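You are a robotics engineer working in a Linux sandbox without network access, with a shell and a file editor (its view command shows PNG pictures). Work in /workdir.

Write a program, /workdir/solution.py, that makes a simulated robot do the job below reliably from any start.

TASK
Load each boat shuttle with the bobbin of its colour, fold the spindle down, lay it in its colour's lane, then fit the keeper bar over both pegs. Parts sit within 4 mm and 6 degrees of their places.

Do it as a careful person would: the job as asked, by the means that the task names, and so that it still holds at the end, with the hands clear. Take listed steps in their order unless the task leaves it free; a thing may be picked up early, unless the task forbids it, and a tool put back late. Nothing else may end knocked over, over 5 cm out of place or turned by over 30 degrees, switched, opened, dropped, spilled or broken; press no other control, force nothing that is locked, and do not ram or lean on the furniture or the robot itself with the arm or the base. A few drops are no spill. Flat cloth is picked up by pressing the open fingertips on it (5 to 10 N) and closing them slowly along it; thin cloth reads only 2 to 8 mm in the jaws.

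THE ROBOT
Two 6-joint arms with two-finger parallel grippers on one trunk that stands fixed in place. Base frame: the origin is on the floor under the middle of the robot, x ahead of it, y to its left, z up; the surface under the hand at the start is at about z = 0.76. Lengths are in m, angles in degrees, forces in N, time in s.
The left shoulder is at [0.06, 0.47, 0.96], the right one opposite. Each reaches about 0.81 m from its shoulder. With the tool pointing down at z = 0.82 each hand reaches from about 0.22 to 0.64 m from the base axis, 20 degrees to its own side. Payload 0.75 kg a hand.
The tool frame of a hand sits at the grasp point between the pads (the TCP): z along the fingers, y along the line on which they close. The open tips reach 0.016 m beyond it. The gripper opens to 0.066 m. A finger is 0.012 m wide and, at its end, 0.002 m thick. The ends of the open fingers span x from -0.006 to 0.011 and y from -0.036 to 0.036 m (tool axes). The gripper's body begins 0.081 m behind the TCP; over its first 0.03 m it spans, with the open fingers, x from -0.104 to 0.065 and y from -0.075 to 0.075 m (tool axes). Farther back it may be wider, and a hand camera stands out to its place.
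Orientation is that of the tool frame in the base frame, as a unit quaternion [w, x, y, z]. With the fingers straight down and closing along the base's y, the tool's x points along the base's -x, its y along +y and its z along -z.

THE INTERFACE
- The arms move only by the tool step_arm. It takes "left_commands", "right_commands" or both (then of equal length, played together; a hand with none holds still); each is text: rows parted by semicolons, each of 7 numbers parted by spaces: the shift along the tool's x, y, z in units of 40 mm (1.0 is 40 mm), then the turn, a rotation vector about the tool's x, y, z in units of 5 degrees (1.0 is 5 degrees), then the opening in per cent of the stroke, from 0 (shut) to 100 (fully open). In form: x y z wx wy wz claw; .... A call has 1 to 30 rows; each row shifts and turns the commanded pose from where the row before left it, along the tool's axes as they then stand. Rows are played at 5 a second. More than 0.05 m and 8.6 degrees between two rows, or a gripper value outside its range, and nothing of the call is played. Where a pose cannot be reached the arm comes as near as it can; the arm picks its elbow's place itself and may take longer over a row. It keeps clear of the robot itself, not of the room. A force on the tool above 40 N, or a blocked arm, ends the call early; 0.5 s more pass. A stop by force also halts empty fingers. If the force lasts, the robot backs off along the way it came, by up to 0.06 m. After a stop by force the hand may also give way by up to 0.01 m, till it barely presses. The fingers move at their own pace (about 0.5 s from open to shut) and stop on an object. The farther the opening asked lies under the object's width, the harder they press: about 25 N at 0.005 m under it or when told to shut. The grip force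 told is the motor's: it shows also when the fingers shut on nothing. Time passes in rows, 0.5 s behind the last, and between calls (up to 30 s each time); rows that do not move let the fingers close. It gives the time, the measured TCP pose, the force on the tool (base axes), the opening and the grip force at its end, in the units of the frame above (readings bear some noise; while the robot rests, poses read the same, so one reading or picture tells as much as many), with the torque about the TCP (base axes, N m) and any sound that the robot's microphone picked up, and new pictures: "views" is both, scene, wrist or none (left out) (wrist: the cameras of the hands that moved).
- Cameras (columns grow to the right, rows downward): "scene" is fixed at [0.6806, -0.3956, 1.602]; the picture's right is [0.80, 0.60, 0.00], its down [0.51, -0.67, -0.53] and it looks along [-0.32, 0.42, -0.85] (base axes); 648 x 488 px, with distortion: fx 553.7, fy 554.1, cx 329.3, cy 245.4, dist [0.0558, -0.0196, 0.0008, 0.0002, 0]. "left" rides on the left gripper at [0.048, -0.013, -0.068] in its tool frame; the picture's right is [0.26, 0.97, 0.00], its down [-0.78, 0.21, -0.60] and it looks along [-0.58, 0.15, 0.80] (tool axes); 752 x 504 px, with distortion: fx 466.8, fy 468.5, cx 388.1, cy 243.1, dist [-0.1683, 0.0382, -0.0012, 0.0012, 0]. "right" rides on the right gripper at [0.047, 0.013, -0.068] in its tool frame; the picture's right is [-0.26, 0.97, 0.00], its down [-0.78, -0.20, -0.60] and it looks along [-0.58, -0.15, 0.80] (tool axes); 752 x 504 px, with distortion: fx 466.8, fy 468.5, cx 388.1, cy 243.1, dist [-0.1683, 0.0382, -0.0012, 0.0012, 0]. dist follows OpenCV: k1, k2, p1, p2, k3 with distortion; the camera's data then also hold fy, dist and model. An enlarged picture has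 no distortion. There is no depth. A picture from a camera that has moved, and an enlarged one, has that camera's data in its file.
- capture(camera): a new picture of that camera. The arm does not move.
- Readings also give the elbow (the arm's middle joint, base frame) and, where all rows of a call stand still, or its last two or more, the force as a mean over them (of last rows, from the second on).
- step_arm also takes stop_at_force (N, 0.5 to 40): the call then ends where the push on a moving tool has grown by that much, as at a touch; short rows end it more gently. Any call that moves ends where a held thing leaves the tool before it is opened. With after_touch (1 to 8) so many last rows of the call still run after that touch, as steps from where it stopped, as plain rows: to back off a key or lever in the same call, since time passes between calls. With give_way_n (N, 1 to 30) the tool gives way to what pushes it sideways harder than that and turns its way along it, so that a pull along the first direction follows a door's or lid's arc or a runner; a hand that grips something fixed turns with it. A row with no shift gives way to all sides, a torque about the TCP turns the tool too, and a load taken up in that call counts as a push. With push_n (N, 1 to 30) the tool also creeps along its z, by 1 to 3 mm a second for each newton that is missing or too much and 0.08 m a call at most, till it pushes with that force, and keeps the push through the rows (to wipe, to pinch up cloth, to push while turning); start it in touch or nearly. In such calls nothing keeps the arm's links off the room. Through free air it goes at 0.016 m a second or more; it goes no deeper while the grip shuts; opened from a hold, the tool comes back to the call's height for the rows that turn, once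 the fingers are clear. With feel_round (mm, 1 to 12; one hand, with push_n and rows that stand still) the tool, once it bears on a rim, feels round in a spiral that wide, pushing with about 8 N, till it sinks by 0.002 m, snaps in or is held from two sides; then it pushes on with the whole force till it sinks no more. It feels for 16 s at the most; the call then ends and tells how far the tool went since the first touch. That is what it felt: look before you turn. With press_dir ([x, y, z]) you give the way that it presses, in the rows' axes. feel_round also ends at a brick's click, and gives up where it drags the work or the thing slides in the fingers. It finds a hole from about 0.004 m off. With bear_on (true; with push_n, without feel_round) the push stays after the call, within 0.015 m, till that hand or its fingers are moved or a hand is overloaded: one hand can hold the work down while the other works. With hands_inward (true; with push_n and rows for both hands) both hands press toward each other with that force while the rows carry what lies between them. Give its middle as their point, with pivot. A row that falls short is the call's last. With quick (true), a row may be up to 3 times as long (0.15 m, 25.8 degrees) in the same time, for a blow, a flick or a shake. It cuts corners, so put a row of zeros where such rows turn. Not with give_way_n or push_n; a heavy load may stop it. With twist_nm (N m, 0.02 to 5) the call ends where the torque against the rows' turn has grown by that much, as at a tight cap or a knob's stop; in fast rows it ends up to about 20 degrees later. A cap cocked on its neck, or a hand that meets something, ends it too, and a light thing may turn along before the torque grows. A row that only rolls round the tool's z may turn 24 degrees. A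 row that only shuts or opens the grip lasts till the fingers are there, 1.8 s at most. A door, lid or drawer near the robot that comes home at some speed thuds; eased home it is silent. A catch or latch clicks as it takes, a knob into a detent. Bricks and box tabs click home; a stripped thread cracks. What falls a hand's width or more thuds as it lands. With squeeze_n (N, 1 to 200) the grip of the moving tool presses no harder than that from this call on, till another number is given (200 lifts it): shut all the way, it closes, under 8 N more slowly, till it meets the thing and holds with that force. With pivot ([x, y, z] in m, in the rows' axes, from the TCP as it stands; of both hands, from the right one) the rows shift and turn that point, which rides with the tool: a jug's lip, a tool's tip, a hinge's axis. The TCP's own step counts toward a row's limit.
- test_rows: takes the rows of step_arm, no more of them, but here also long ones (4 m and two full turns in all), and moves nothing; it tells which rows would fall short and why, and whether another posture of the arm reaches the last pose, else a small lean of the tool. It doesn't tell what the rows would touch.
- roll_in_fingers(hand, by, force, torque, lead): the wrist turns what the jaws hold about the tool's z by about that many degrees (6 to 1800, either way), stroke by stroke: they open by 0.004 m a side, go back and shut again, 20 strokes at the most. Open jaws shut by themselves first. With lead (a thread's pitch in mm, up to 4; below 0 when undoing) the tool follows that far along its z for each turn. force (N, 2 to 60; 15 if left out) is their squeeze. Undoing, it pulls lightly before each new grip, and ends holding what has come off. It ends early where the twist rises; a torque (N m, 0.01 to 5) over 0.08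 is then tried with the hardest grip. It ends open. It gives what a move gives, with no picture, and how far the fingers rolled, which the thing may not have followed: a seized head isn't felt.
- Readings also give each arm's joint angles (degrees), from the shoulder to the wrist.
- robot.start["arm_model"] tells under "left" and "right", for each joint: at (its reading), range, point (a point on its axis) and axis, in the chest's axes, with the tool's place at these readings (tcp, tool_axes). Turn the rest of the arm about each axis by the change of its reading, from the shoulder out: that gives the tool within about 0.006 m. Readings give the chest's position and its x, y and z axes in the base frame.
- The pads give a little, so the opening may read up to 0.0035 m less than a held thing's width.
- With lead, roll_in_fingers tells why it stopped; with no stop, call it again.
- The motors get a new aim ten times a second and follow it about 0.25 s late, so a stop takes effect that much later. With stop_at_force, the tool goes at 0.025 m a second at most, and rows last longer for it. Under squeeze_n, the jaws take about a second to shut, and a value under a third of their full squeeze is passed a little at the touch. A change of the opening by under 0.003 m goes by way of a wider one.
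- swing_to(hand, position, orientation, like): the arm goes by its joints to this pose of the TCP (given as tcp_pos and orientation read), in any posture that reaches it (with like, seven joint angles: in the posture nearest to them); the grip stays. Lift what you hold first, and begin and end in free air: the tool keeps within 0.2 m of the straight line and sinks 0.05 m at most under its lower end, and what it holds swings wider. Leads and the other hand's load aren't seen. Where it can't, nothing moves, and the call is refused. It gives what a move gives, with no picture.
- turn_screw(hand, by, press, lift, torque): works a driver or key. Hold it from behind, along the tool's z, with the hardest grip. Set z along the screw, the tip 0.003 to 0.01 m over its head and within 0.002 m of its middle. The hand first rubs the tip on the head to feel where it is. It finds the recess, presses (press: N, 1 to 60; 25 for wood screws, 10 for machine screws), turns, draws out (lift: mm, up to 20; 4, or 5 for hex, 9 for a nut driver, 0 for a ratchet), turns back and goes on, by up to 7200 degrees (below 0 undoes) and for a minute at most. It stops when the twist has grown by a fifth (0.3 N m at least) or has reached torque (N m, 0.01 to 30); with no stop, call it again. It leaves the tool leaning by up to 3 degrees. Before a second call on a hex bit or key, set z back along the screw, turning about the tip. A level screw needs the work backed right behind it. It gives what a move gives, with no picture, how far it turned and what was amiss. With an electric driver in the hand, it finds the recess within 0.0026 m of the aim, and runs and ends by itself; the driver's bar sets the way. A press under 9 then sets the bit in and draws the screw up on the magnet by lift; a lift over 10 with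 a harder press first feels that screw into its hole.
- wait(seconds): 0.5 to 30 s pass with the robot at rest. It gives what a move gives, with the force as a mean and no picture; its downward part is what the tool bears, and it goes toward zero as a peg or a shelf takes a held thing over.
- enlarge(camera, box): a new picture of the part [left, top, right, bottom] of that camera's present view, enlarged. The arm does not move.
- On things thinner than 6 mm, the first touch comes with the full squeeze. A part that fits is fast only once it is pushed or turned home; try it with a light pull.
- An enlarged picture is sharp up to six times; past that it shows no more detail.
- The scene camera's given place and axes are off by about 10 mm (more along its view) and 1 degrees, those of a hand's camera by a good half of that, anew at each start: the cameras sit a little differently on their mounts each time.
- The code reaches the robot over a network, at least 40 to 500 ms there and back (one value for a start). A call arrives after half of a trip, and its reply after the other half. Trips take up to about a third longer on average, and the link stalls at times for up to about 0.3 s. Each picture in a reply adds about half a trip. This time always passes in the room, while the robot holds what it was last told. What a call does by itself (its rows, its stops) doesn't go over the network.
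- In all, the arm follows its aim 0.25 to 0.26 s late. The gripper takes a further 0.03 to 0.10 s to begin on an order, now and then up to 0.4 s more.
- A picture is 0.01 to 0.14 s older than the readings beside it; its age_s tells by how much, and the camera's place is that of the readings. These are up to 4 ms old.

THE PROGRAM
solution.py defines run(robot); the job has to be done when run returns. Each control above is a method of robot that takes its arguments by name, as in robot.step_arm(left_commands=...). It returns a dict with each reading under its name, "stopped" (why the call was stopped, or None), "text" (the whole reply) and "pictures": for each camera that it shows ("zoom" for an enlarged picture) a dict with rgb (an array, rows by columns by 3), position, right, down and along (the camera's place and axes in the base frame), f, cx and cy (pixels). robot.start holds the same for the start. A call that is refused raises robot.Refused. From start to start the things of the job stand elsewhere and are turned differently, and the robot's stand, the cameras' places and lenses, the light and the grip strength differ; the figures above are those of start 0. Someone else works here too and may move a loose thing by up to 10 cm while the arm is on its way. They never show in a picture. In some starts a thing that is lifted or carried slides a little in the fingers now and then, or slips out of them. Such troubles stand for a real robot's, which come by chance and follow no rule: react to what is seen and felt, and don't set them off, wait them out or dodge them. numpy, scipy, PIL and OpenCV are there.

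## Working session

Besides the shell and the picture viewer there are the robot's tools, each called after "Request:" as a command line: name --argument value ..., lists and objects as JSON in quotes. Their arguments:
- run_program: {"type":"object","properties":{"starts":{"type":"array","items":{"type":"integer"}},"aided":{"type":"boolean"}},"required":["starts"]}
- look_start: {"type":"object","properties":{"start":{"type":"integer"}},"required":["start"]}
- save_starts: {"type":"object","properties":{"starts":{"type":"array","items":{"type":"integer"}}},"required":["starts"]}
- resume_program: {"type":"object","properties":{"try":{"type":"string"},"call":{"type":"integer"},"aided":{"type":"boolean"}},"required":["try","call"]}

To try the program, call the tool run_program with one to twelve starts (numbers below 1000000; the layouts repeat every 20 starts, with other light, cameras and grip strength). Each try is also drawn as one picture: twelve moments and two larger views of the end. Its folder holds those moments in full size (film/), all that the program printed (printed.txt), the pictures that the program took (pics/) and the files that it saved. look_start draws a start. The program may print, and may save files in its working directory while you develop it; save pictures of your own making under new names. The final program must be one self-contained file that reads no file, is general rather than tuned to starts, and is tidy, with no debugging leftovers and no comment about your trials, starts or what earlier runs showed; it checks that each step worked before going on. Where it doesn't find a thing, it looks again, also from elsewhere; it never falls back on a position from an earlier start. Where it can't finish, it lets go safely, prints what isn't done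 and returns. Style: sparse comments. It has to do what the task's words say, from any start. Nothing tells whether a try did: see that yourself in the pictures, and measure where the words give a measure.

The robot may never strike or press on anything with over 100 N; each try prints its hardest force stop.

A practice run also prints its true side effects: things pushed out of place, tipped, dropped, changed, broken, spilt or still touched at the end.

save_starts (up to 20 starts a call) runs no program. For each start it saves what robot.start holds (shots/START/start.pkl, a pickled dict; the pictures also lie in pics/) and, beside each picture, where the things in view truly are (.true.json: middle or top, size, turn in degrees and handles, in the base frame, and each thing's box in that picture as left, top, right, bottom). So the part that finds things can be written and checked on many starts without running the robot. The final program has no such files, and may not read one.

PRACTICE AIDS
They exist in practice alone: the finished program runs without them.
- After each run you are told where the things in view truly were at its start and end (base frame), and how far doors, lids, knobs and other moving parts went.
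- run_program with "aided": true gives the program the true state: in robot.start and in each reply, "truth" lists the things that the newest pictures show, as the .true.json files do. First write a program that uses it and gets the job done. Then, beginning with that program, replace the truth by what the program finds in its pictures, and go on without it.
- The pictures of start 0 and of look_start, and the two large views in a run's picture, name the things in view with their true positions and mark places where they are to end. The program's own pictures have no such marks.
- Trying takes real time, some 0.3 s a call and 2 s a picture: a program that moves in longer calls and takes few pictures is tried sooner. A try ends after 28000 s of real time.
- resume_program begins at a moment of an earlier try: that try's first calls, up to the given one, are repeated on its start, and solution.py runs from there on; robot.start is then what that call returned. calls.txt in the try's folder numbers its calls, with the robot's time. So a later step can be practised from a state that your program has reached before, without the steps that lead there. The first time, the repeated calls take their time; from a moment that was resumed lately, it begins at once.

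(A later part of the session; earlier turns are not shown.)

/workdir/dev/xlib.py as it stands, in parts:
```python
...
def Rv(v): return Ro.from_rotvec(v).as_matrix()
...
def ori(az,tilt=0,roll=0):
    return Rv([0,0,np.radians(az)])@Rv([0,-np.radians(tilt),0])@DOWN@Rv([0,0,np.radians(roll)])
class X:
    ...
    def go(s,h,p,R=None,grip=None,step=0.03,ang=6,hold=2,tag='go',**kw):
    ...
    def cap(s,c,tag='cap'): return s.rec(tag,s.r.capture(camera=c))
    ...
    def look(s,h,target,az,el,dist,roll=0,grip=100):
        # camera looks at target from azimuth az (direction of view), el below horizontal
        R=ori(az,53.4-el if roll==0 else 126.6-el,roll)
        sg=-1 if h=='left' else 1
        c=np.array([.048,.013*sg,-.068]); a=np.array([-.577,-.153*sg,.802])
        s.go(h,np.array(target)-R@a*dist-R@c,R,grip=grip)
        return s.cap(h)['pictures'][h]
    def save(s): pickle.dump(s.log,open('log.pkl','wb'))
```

```bash
cd /workdir; ls runs/002_start0 runs/002_start0/pics; head -45 runs/002_start0/printed.txt | cut -c1-250
```

```text
runs/002_start0:
calls.txt
film
film.png
log.pkl
pics
printed.txt
solution.py

runs/002_start0/pics:
000_left.json
000_left.png
000_right.json
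000_right.png
000_scene.json
000_scene.png
024_left.json
024_left.png
025_zoom.json
025_zoom.png
026_zoom.json
026_zoom.png
029_left.json
029_left.png
030_zoom.json
030_zoom.png
031_zoom.json
031_zoom.png
032_zoom.json
032_zoom.png
033_zoom.json
033_zoom.png
035_left.json
035_left.png
038_left.json
038_left.png
042_right.json
042_right.png
043_zoom.json
043_zoom.png
044_zoom.json
044_zoom.png
046_right.json
046_right.png
047_zoom.json
047_zoom.png
050_right.json
050_right.png
051_zoom.json
051_zoom.png
052_scene.json
052_scene.png
053_zoom.json
053_zoom.png
054_zoom.json
054_zoom.png
go left t 1.2 cmd [0.3345 0.1136 1.0095] err mm [ 0.   0.  -0.1] deg [0. 0. 0.] F [1.8, -2.4, 1.0] q [52.4, 19.1, 0.0, 73.7, 0.1, 88.4, 52.0] w 0.0659 None
clock: 1.2
left_tcp_pos: [0.3345, 0.1136, 1.0094]
left_orientation: [-0.007, 0.003, 1.0, 0.008]
left_contact_force: [1.8, -2.4, 1.0]
left_mean force: [1.73, -2.07, 0.61]
left_ft_torque: [0.08, 0.02, -0.03]
left_grip_width: 0.0659
left_finger_force: 0.1
left_joint angles: [52.4, 19.1, 0.0, 73.7, 0.1, 88.4, 52.0]
left_elbow: [0.1555, 0.3487, 1.2258]
right_tcp_pos: [0.323, -0.1451, 1.0361]
right_orientation: [-0.004, -0.004, 1.0, -0.004]
right_contact_force: [2.7, 4.3, 2.2]
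right_mean force: [2.67, 3.69, 1.94]
right_ft_torque: [-0.12, 0.01, 0.0]
right_grip_width: 0.0659
right_finger_force: 0.1
right_joint angles: [51.0, 11.9, 0.0, 79.1, 0.1, 89.7, 50.6]
right_elbow: [0.1369, -0.3754, 1.2417]
left joints allow a turn about the tool's z of: [220.0, -120.0]
chest position: [0.0001, 0.0, 0.96]
chest axes: [[1.0, 0.0, 0.0], [0.0, 1.0, 0.0], [0.0, 0.0, 1.0]]
go left t 2.4 cmd [0.3345 0.1136 1.0095] err mm [ 0.   0.  -0.1] deg [0. 0. 0.] F [0.6, -2.4, 0.9] q [52.4, 19.1, 0.0, 73.7, 0.1, 88.4, 52.0] w 0.0659 None
go left t 4.2 cmd [0.3345 0.2136 1.0095] err mm [-0.8 -3.2 -3.5] deg [0.2292 0.4584 0.2292] F [5.4, -6.4, 1.0] q [43.4, 4.5, 0.0, 94.8, 0.2, 81.2, 43.6] w 0.0659 None
go left t 5.3 cmd [0.3345 0.2136 1.0095] err mm [-0.9 -3.1 -3.5] deg [0.2292 0.4584 0.2292] F [5.2, -4.8, 1.0] q [43.4, 4.5, 0.0, 94.8, 0.2, 81.2, 43.6] w 0.0659 None
go left t 6.5 cmd [0.3345 0.2136 1.0095] err mm [-1.  -3.  -3.5] deg [0.2292 0.4584 0.2292] F [4.2, -5.2, 0.5] q [43.4, 4.5, 0.0, 94.9, 0.2, 81.2, 43.6] w 0.0659 None
go left t 7.3 cmd [0.3345 0.2146 1.0095] err mm [-1.3 -3.7 -2.7] deg [0.2292 0.3438 0.    ] F [5.4, -6.0, 1.8] q [43.4, 4.3, 0.0, 95.0, 0.2, 81.2, 43.4] w 0.0659 None
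go left t 8.1 cmd [0.3345 0.2156 1.0095] err mm [-1.4 -3.4 -3.1] deg [0.2292 0.3438 0.    ] F [4.8, -6.4, 1.1] q [43.3, 4.2, 0.0, 95.1, 0.2, 81.1, 43.2] w 0.0659 None
go left t 8.9 cmd [0.3345 0.2166 1.0095] err mm [-0.8 -3.  -3.3] deg [0.2292 0.3438 0.    ] F [4.8, -5.6, 0.7] q [43.1, 4.0, 0.0, 95.4, 0.2, 81.0, 43.0] w 0.0659 None
go left t 9.7 cmd [0.3345 0.2176 1.0095] err mm [-1.  -3.4 -2.4] deg [0.1146 0.3438 0.    ] F [4.6, -5.2, 0.9] q [43.0, 3.8, 0.0, 95.5, 0.2, 81.0, 42.9] w 0.0659 None
go left t 10.4 cmd [0.3345 0.2186 1.0095] err mm [-0.3 -3.7 -2.4] deg [0.1146 0.3438 0.    ] F [5.0, -6.7, 1.1] q [42.9, 3.8, 0.0, 95.5, 0.2, 81.0, 42.8] w 0.0659 None
go left t 11.2 cmd [0.3345 0.2196 1.0095] err mm [-0.7 -2.8 -2.2] deg [0.1146 0.3438 0.    ] F [5.8, -5.4, 2.0] q [42.7, 3.5, 0.0, 95.8, 0.2, 81.0, 42.6] w 0.0659 None
go left t 12.0 cmd [0.3345 0.2216 1.0095] err mm [-0.9 -2.7 -2.2] deg [0.2292 0.3438 0.    ] F [4.9, -6.1, 1.1] q [42.5, 3.3, 0.0, 96.1, 0.2, 81.0, 42.4] w 0.0659 None
go left t 12.8 cmd [0.3345 0.2236 1.0095] err mm [-1.6 -2.9 -2. ] deg [0.2292 0.3438 0.    ] F [4.1, -6.6, 1.2] q [42.3, 3.0, 0.0, 96.4, 0.1, 81.0, 42.2] w 0.0659 None
go left t 13.6 cmd [0.3345 0.2216 1.0095] err mm [-1.5 -0.7 -2. ] deg [0.2292 0.3438 0.    ] F [2.7, -3.8, -0.5] q [42.3, 3.0, 0.0, 96.5, 0.1, 81.0, 42.2] w 0.0659 None
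go left t 14.3 cmd [0.3345 0.2196 1.0095] err mm [-1.3  1.1 -2. ] deg [0.1146 0.3438 0.    ] F [0.6, 0.4, -1.4] q [42.3, 3.0, 0.0, 96.5, 0.1, 80.9, 42.2] w 0.0659 None
go left t 15.1 cmd [0.3345 0.2176 1.0095] err mm [-1.4  2.9 -2. ] deg [ 0.1146  0.3438 -0.1146] F [-2.4, 2.6, -1.1] q [42.3, 3.0, 0.0, 96.4, 0.1, 80.9, 42.2] w 0.0659 None
go left t 15.9 cmd [0.3345 0.2156 1.0095] err mm [-0.5  3.4  0. ] deg [-0.1146  0.     -0.1146] F [-3.9, 4.5, -1.8] q [42.4, 3.0, 0.0, 96.1, 0.1, 80.9, 42.3] w 0.0659 None
go left t 16.7 cmd [0.3345 0.2136 1.0095] err mm [-0.9  3.2  0.5] deg [-0.2292  0.     -0.1146] F [-4.8, 4.0, -2.6] q [42.7, 3.2, 0.0, 95.8, 0.1, 80.9, 42.6] w 0.0659 None
go left t 17.5 cmd [0.3345 0.2116 1.0095] err mm [-1.1  3.2  0.7] deg [-0.2292  0.     -0.1146] F [-4.5, 5.5, -1.9] q [43.0, 3.4, 0.0, 95.5, 0.1, 81.1, 42.8] w 0.0659 None
go left t 19.7 cmd [0.4188 0.2232 0.9536] err mm [-1.117  -0.02    0.7015] deg [-0.26   -0.0492  0.321 ] F [-9.2, 5.2, -1.2] q [27.5, 38.7, 0.0, 58.7, 17.0, 113.0, 30.2] w 0.0659 None
1.90 times; it has an f, cx and cy of its own
{'position': array([0.4177, 0.2113, 1.038 ]), 'right': array([-0.2163,  0.966 ,  0.1416]), 'down': array([0.9762, 0.2114, 0.0486]), 'along': array([ 0.017 ,  0.1487, -0.9887]), 'f': 884.8, 'cx': 378.9, 'cy': 249.3, 'age_s': 0.108, 'rgb': (503, 752, 3
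dict_keys(['stopped', 'text', '1.90 times; it has an f, cx and cy of its own', 'truth', 'pictures'])
```

```bash
cd /workdir; cat > dev/mont.py <<'EOF'
import sys,cv2,numpy as np,glob,os
def mont(out,files,cols=2,w=752,h=504):
    ims=[]
    for f in files:
        im=cv2.imread(f) if isinstance(f,str) else f
        s=min(w/im.shape[1],h/im.shape[0]); im=cv2.resize(im,None,fx=s,fy=s,interpolation=cv2.INTER_AREA) if abs(s-1)>1e-3 else im
        c=np.zeros((h,w,3),np.uint8); c[:im.shape[0],:im.shape[1]]=im[:h,:w]
        if isinstance(f,str): cv2.putText(c,os.path.basename(f)[:-4],(5,18),0,.6,(0,255,255),2)
        ims.append(c)
    while len(ims)%cols: ims.append(np.zeros((h,w,3),np.uint8))
    cv2.imwrite(out,np.vstack([np.hstack(ims[i:i+cols]) for i in range(0,len(ims),cols)]))
if __name__=='__main__':
    d=sys.argv[2]; cols=int(os.environ.get('C',2)); w=int(os.environ.get('W',752))
    fs=[]
    for a in sys.argv[3:]: fs+=sorted(glob.glob(f'{d}/{a}*.png'))
    mont(sys.argv[1],fs,cols,w,int(w*504/752))
EOF
python3 dev/mont.py v/a.png runs/002_start0/pics 024 025 026 029 030 031; python3 dev/mont.py v/b.png runs/002_start0/pics 032 033 035 042 043 044;  python3 dev/mont.py v/c.png runs/002_start0/pics 047 051 053 054
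```

```text
(no output)
```

View /workdir/v/a.png

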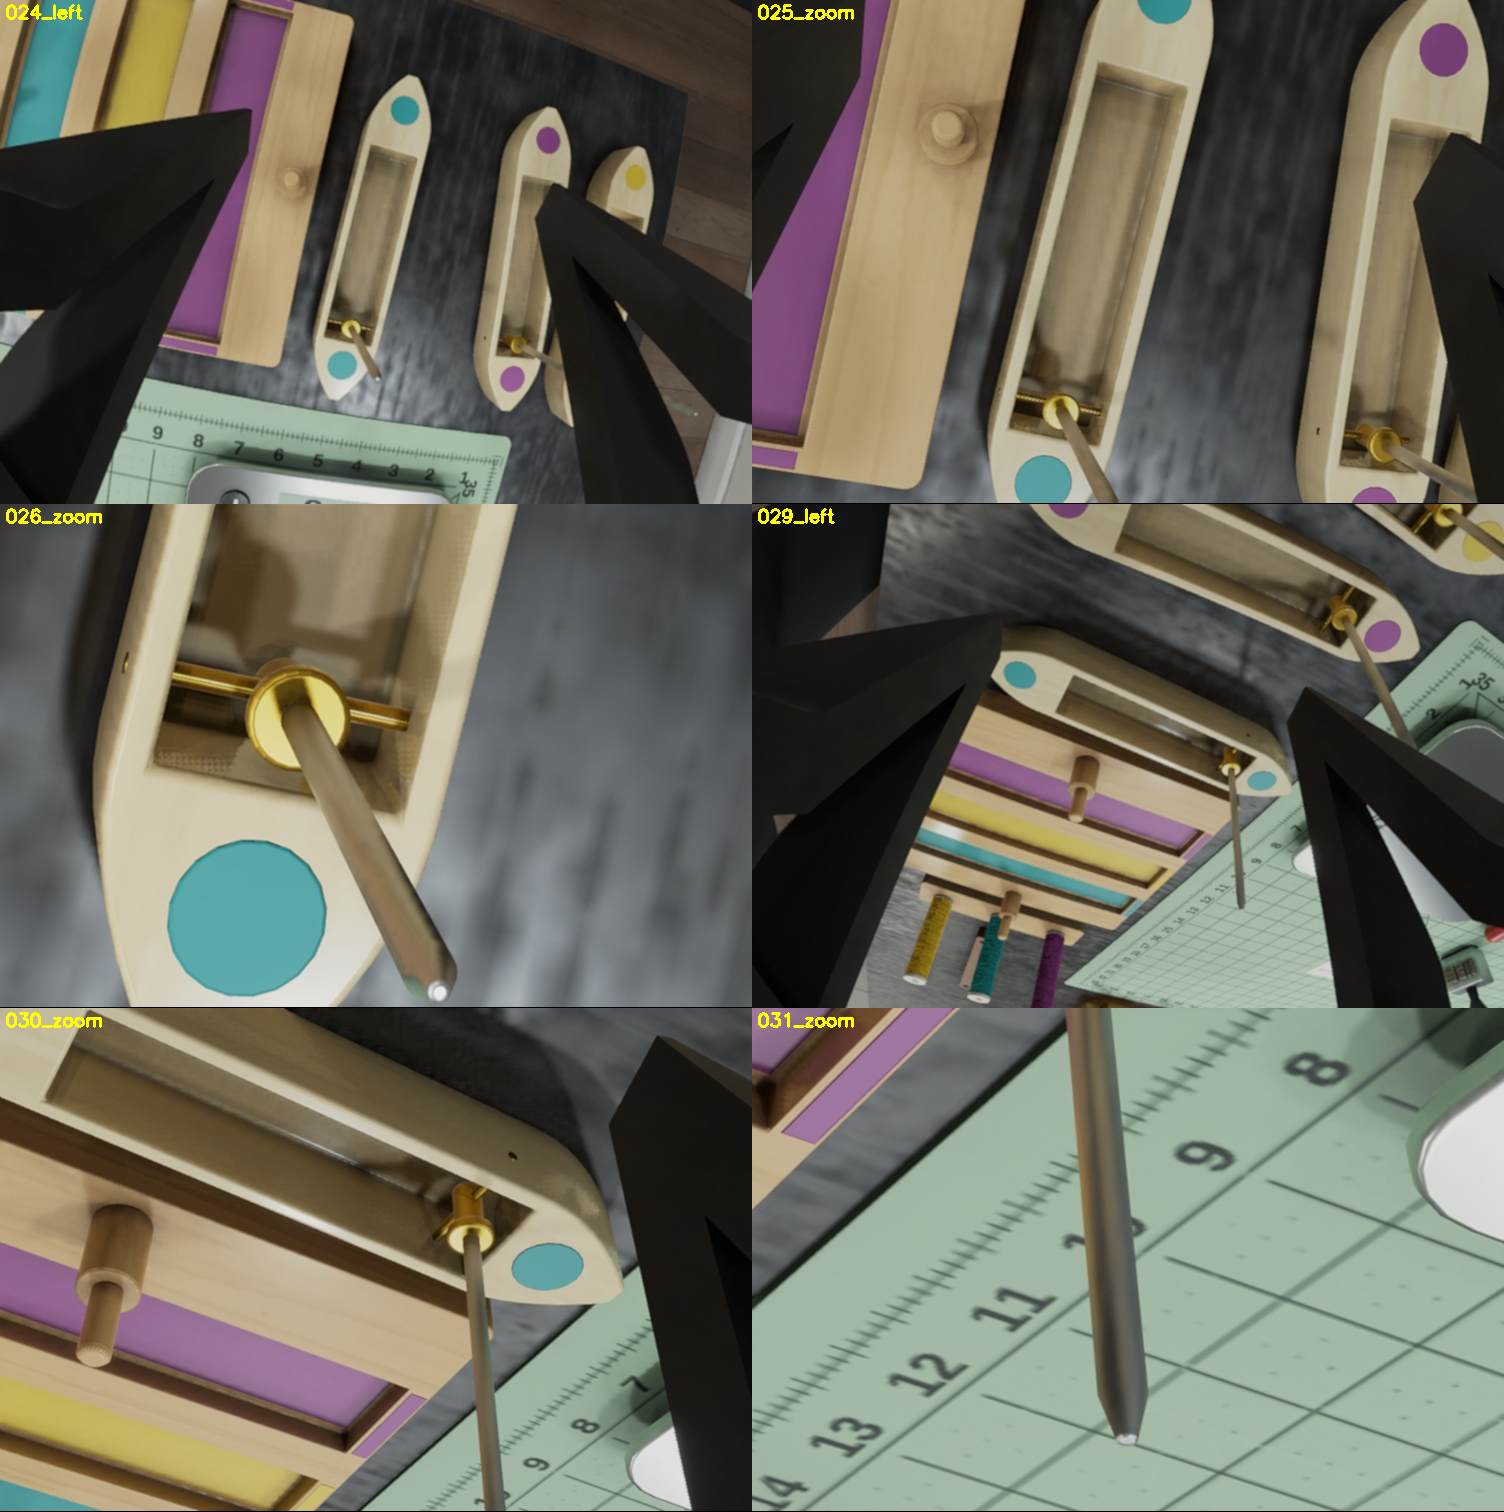

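View /workdir/v/b.png

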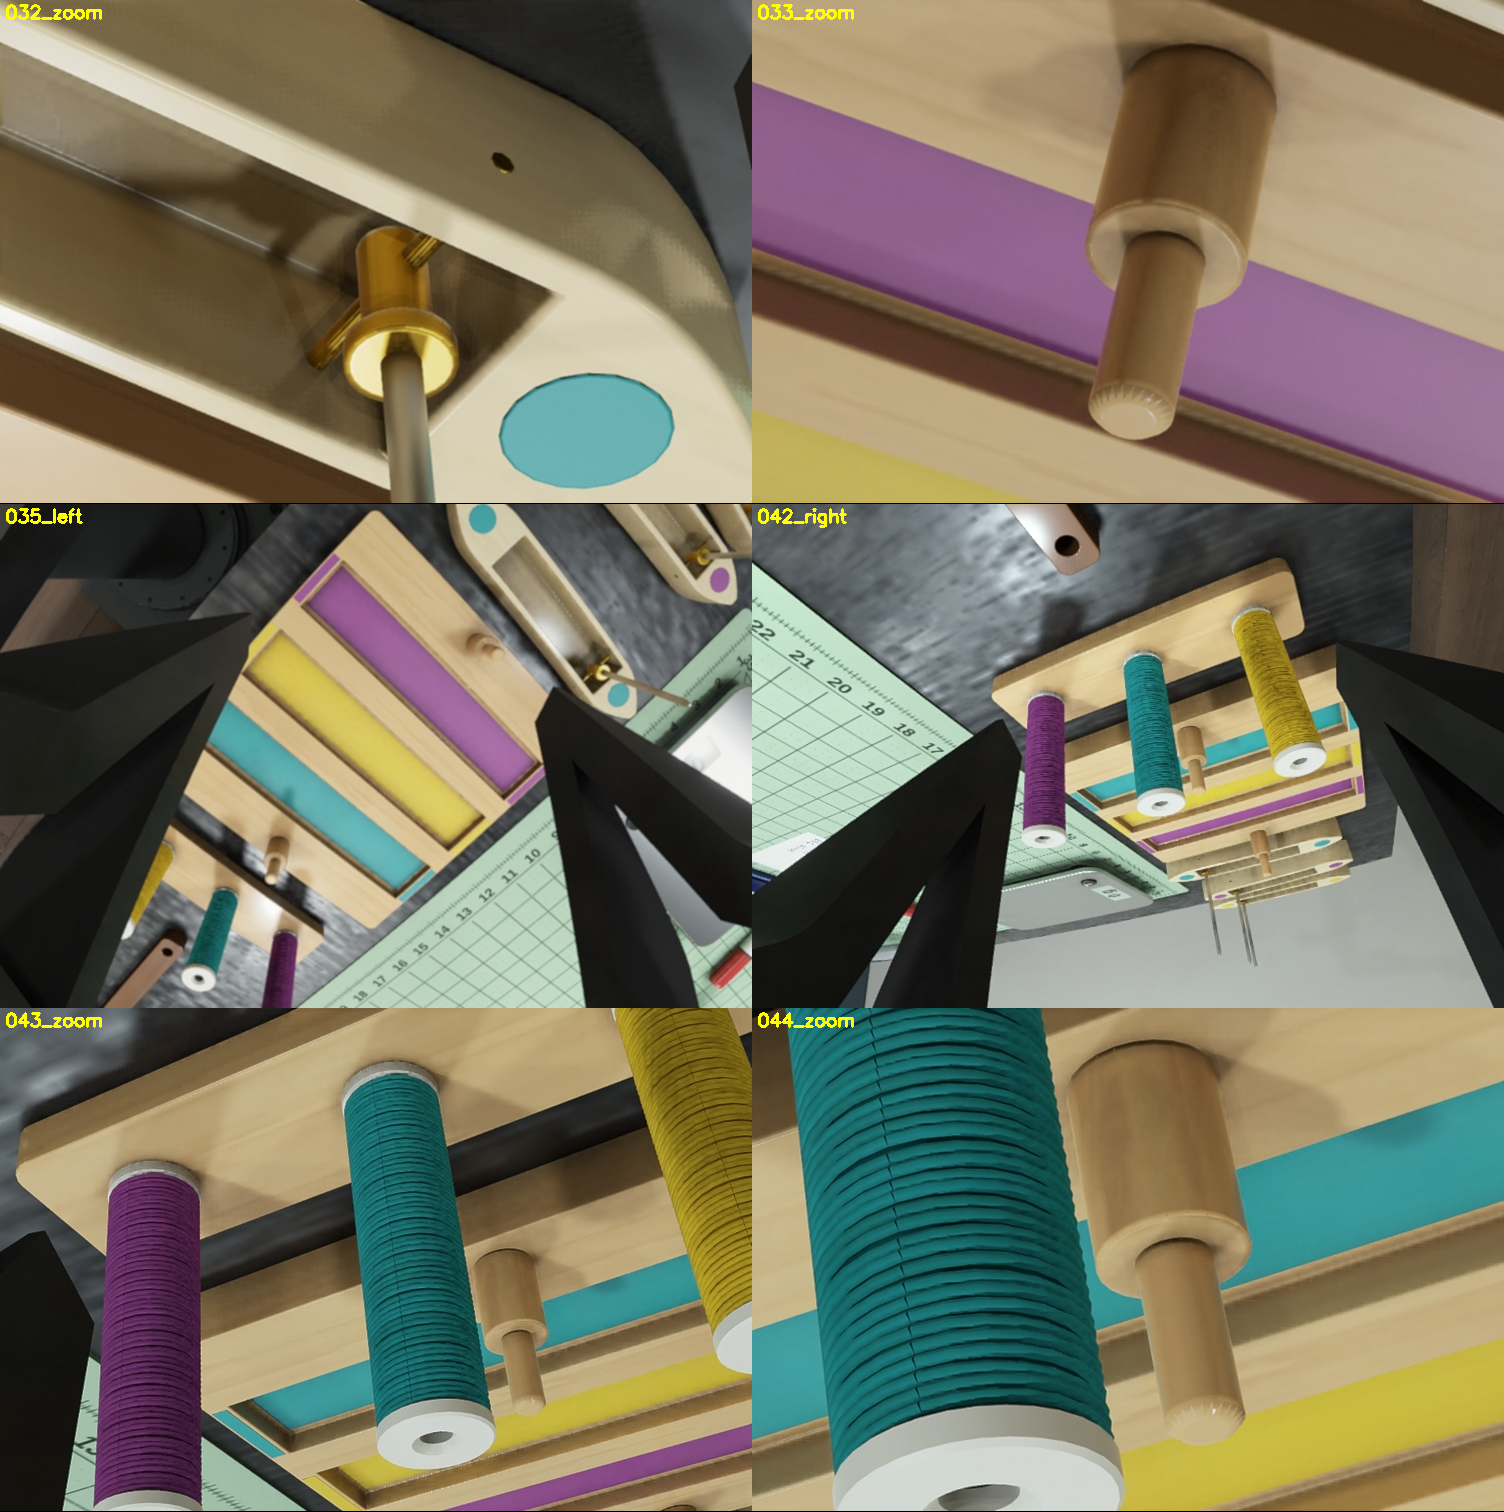

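View /workdir/v/c.png

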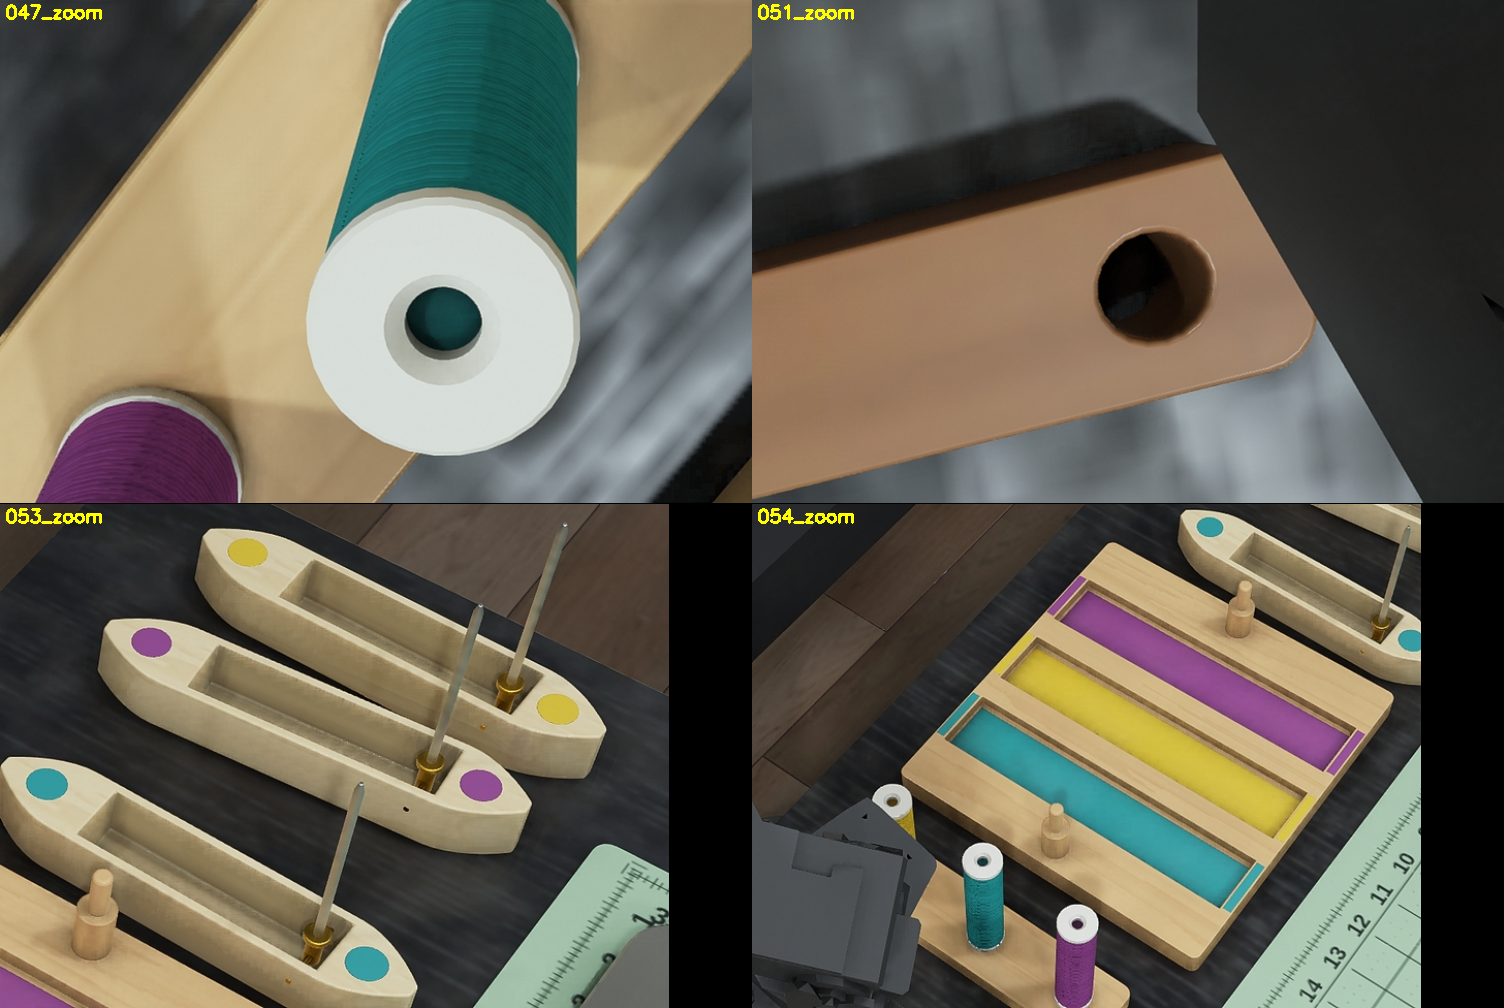

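```bash
cd /workdir
cat > dev/rect.py <<'EOF'
import pickle,numpy as np,cv2,sys
sys.path.insert(0,'dev')
from xlib import *
log=pickle.load(open('runs/002_start0/log.pkl','rb'))
pics=[(t,list(r['pictures'].values())[0]) for t,r,c in log if r.get('pictures') and t!='start']
for i,(t,p) in enumerate(pics): print(i,t,p['f'],p['cx'],p['cy'],p.get('fy'),p['rgb'].shape)
def rect(p,c,yaw,z,sx,sy,res):
    xs=np.arange(-sx,sx,res); ys=np.arange(sy,-sy,-res); X,Y=np.meshgrid(xs,ys)
    P=np.stack([X,Y,0*X],-1)@Rv([0,0,np.radians(yaw)]).T+[c[0],c[1],z]-p['position']
    u=p['cx']+p['f']*(P@p['right'])/(P@p['along']); v=p['cy']+p['f']*(P@p['down'])/(P@p['along'])
    im=cv2.remap(p['rgb'][:,:,::-1],u.astype('f4'),v.astype('f4'),cv2.INTER_CUBIC)
    for x in np.arange(-.12,.121,.01):
        k=int(round((x+sx)/res)); im[::4,k:k+1]=(0,0,255) if abs(round(x*100))%5==0 else (255,255,255)
        k=int(round((sy-x)/res)); 
        if 0<=k<len(im): im[k:k+1,::4]=(0,0,255) if abs(round(x*100))%5==0 else (255,255,255)
    return im
a=rect(pics[-2][1],[.414,.349],-175,.786,.125,.04,.0002)
b=rect(pics[-1][1],[.405,.104],-89,.776,.125,.125,.0002)
cv2.imwrite('v/a.png',np.vstack([a,b]))
EOF
python3 dev/rect.py
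```

```text
0 cap 466.8 388.1 243.1 468.5 (504, 752, 3)
1 zoom:left:[197, 117, 577, 371] 884.8 378.9 249.3 None (503, 752, 3)
2 zoom:left:[297, 288, 437, 381] 2453.7 490.5 -235.7 None (503, 752, 3)
3 cap 466.8 388.1 243.1 468.5 (504, 752, 3)
4 zoom:left:[287, 172, 587, 373] 1125.5 250.0 176.4 None (503, 752, 3)
5 zoom:left:[426, 332, 552, 416] 2575.0 -202.0 -492.5 None (503, 752, 3)
6 zoom:left:[411, 204, 537, 289] 2724.8 -133.4 231.2 None (503, 752, 3)
7 zoom:left:[261, 244, 387, 328] 2730.2 758.4 -3.5 None (503, 752, 3)
8 cap 466.8 388.1 243.1 468.5 (504, 752, 3)
9 cap 466.8 388.1 243.1 468.5 (504, 752, 3)
10 cap 466.8 388.1 243.1 468.5 (504, 752, 3)
11 zoom:right:[235, 126, 535, 328] 1135.9 384.6 292.0 None (503, 752, 3)
12 zoom:right:[371, 217, 497, 301] 2758.2 101.2 156.5 None (503, 752, 3)
13 cap 466.8 388.1 243.1 468.5 (504, 752, 3)
14 zoom:right:[322, 218, 448, 303] 2760.1 394.9 148.1 None (503, 752, 3)
15 cap 466.8 388.1 243.1 468.5 (504, 752, 3)
16 zoom:right:[508, 167, 634, 252] 2551.1 -662.2 443.2 None (503, 752, 3)
17 cap 553.7 329.3 245.4 554.1 (488, 648, 3)
18 zoom:scene:[392, 99, 532, 204] 2581.5 -290.7 679.3 None (488, 648, 3)
19 zoom:scene:[251, 150, 471, 316] 1630.0 231.2 280.1 None (488, 648, 3)
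```

View /workdir/v/a.png

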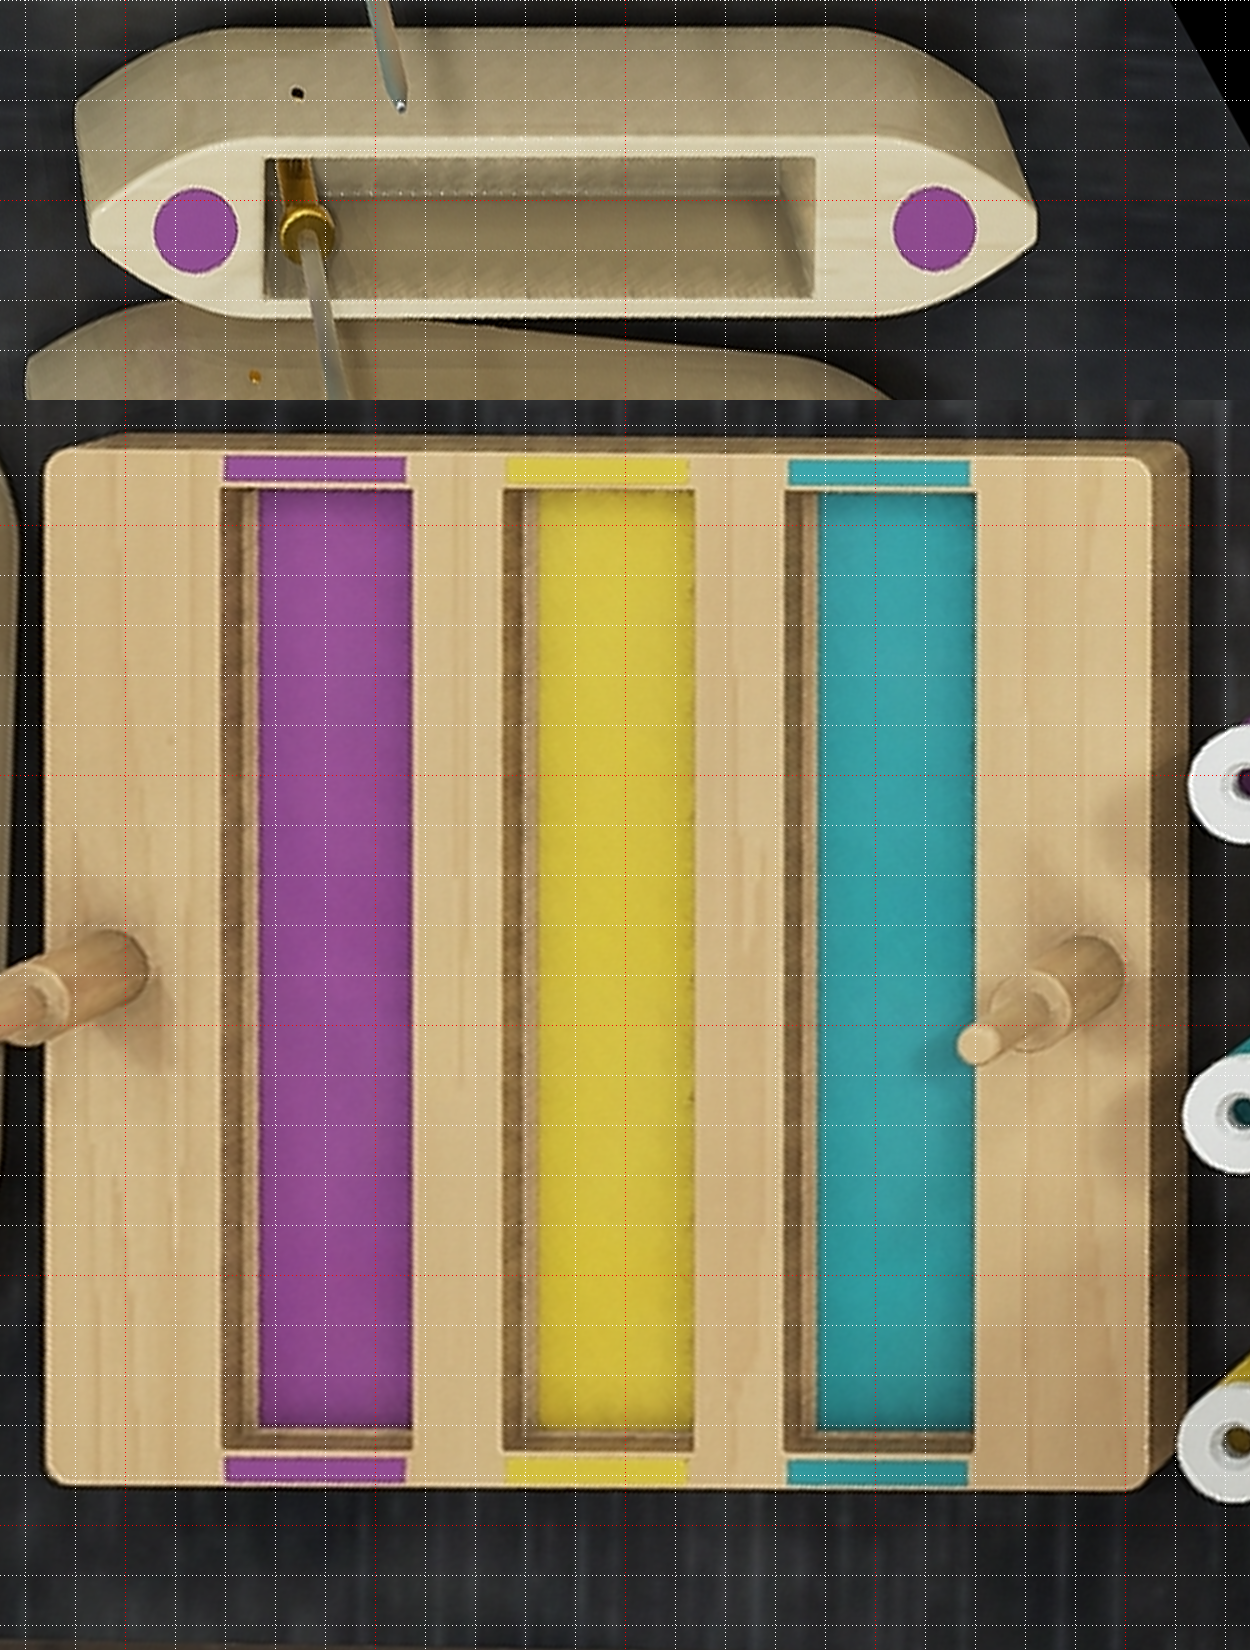

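```bash
cd /workdir
cat > dev/hsv.py <<'EOF'
import pickle,numpy as np,cv2
ims=[]
for s in [0,3,5,9,13,17]:
    d=pickle.load(open(f'shots/{s}/start.pkl','rb'))
    H=np.zeros((250,752))
    for c in ['scene','left','right']:
        hsv=cv2.cvtColor(cv2.GaussianBlur(d['pictures'][c]['rgb'].astype('f4')/255,(0,0),.8),cv2.COLOR_RGB2HSV)
        m=hsv[...,2]>.15
        H+=np.histogram2d(hsv[...,1][m],hsv[...,0][m],[250,752],[[0,1],[0,360]])[0]
    im=cv2.applyColorMap((np.log1p(H)*45).clip(0,255).astype('u1'),cv2.COLORMAP_JET)
    for h in range(0,360,20): im[::3,int(h*752/360)]=255; cv2.putText(im,str(h),(int(h*752/360),245),0,.35,(255,255,255))
    for v in range(0,250,25): im[v,::3]=255
    ims.append(im)
cv2.imwrite('v/a.png',np.vstack([np.hstack(ims[i:i+2]) for i in (0,2,4)]))
EOF
python3 dev/hsv.py
```

```text
(no output)
```

View /workdir/v/a.png

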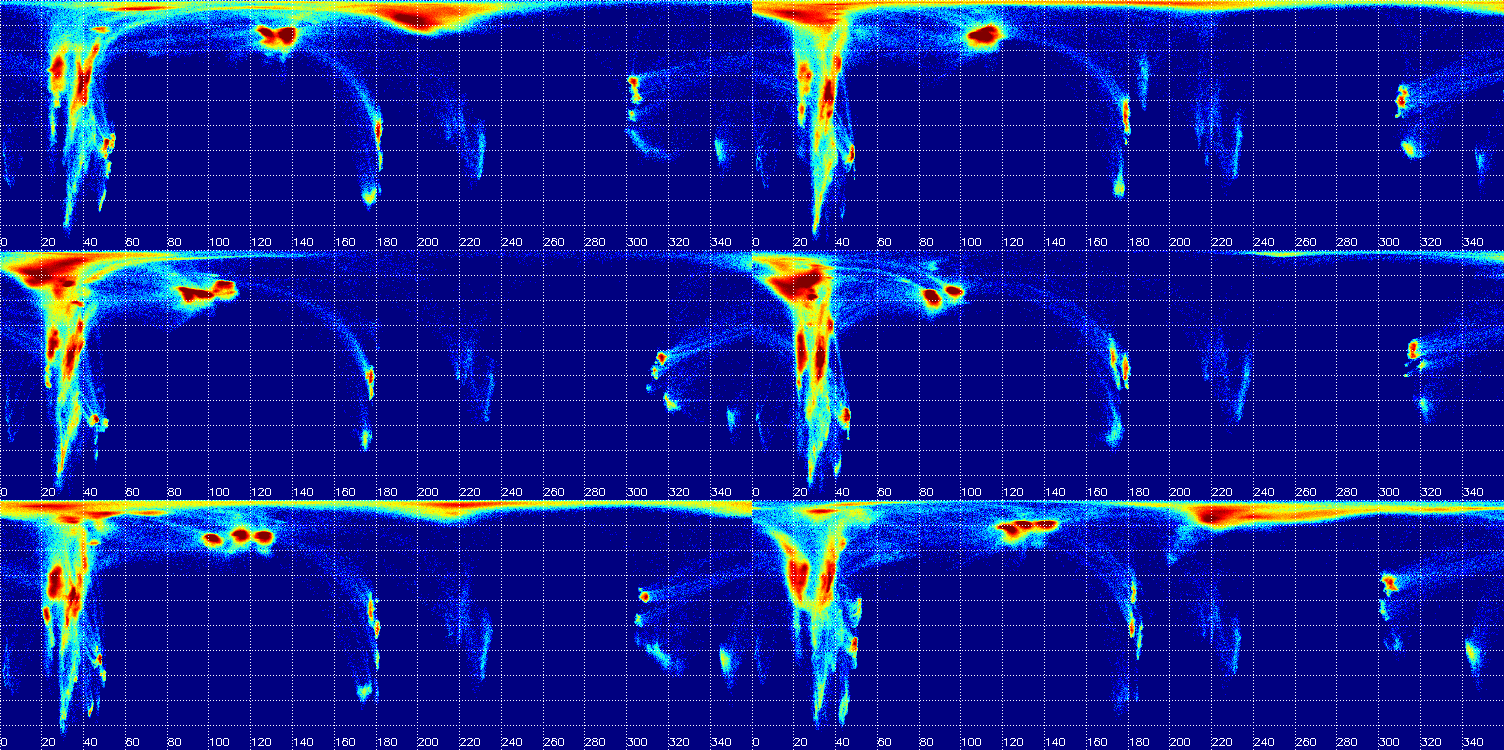

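```bash
cd /workdir; cat > dev/x2.py <<'EOF'
def run(robot):
    x=X(robot)
    rng=np.random.default_rng(1)
    T={t['name']:np.array(t['centre']) for t in robot.start['truth']['things']} if isinstance(robot.start['truth'],dict) else {t['name']:np.array(t['centre']) for t in robot.start['truth']}
    rack=T['shuttle rack']*[1,1,0]+[0,0,.776]
    try:
        x.go('right',[.3,-.3,1.05],ori(0))
        x.go('left',[.56,.3,.88],ori(-20,15))
        for g in [100,70,40,10]:
            x.go('left',x.cmd['left'][0],grip=g,hold=4); x.cap('left','finger')
        x.go('left',[.4,.2,1.],ori(0),grip=100)
        for i in range(22):
            tgt=rack+[0,rng.uniform(-.02,.2),0]
            x.look('left',tgt,rng.uniform(-100,30),rng.uniform(40,72),rng.uniform(.24,.32))
        p=rack+[-.07,.0,.10]
        for d in [(0,.02,0),(0,-.02,0),(.02,0,0),(-.02,0,0),(0,0,.02),(0,0,-.02)]:
            x.go('left',p+d,ori(0)); x.go('left',p); x.cap('left','back')
        for a in [(5,0),(-5,0),(0,5),(0,-5)]:
            x.go('left',p,ori(*a)); x.go('left',p,ori(0)); x.cap('left','back')
        x.go('left',[.35,.08,1.0],ori(0),grip=60)
        x.go('right',[.35,-.12,1.02],ori(90,50)); x.cap('right','side')
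        x.go('left',[.35,.08,1.0],ori(-90)); x.cap('right','side')
        x.go('left',[.3,.35,1.05],ori(0))
        x.go('right',[.56,-.2,.9],ori(20,15))
        for g in [100,70,40,10]:
            x.go('right',x.cmd['right'][0],grip=g,hold=4); x.cap('right','finger')
    finally:
        x.save()
EOF
cat dev/xlib.py dev/x2.py > solution.py
```

```text
(no output)
```

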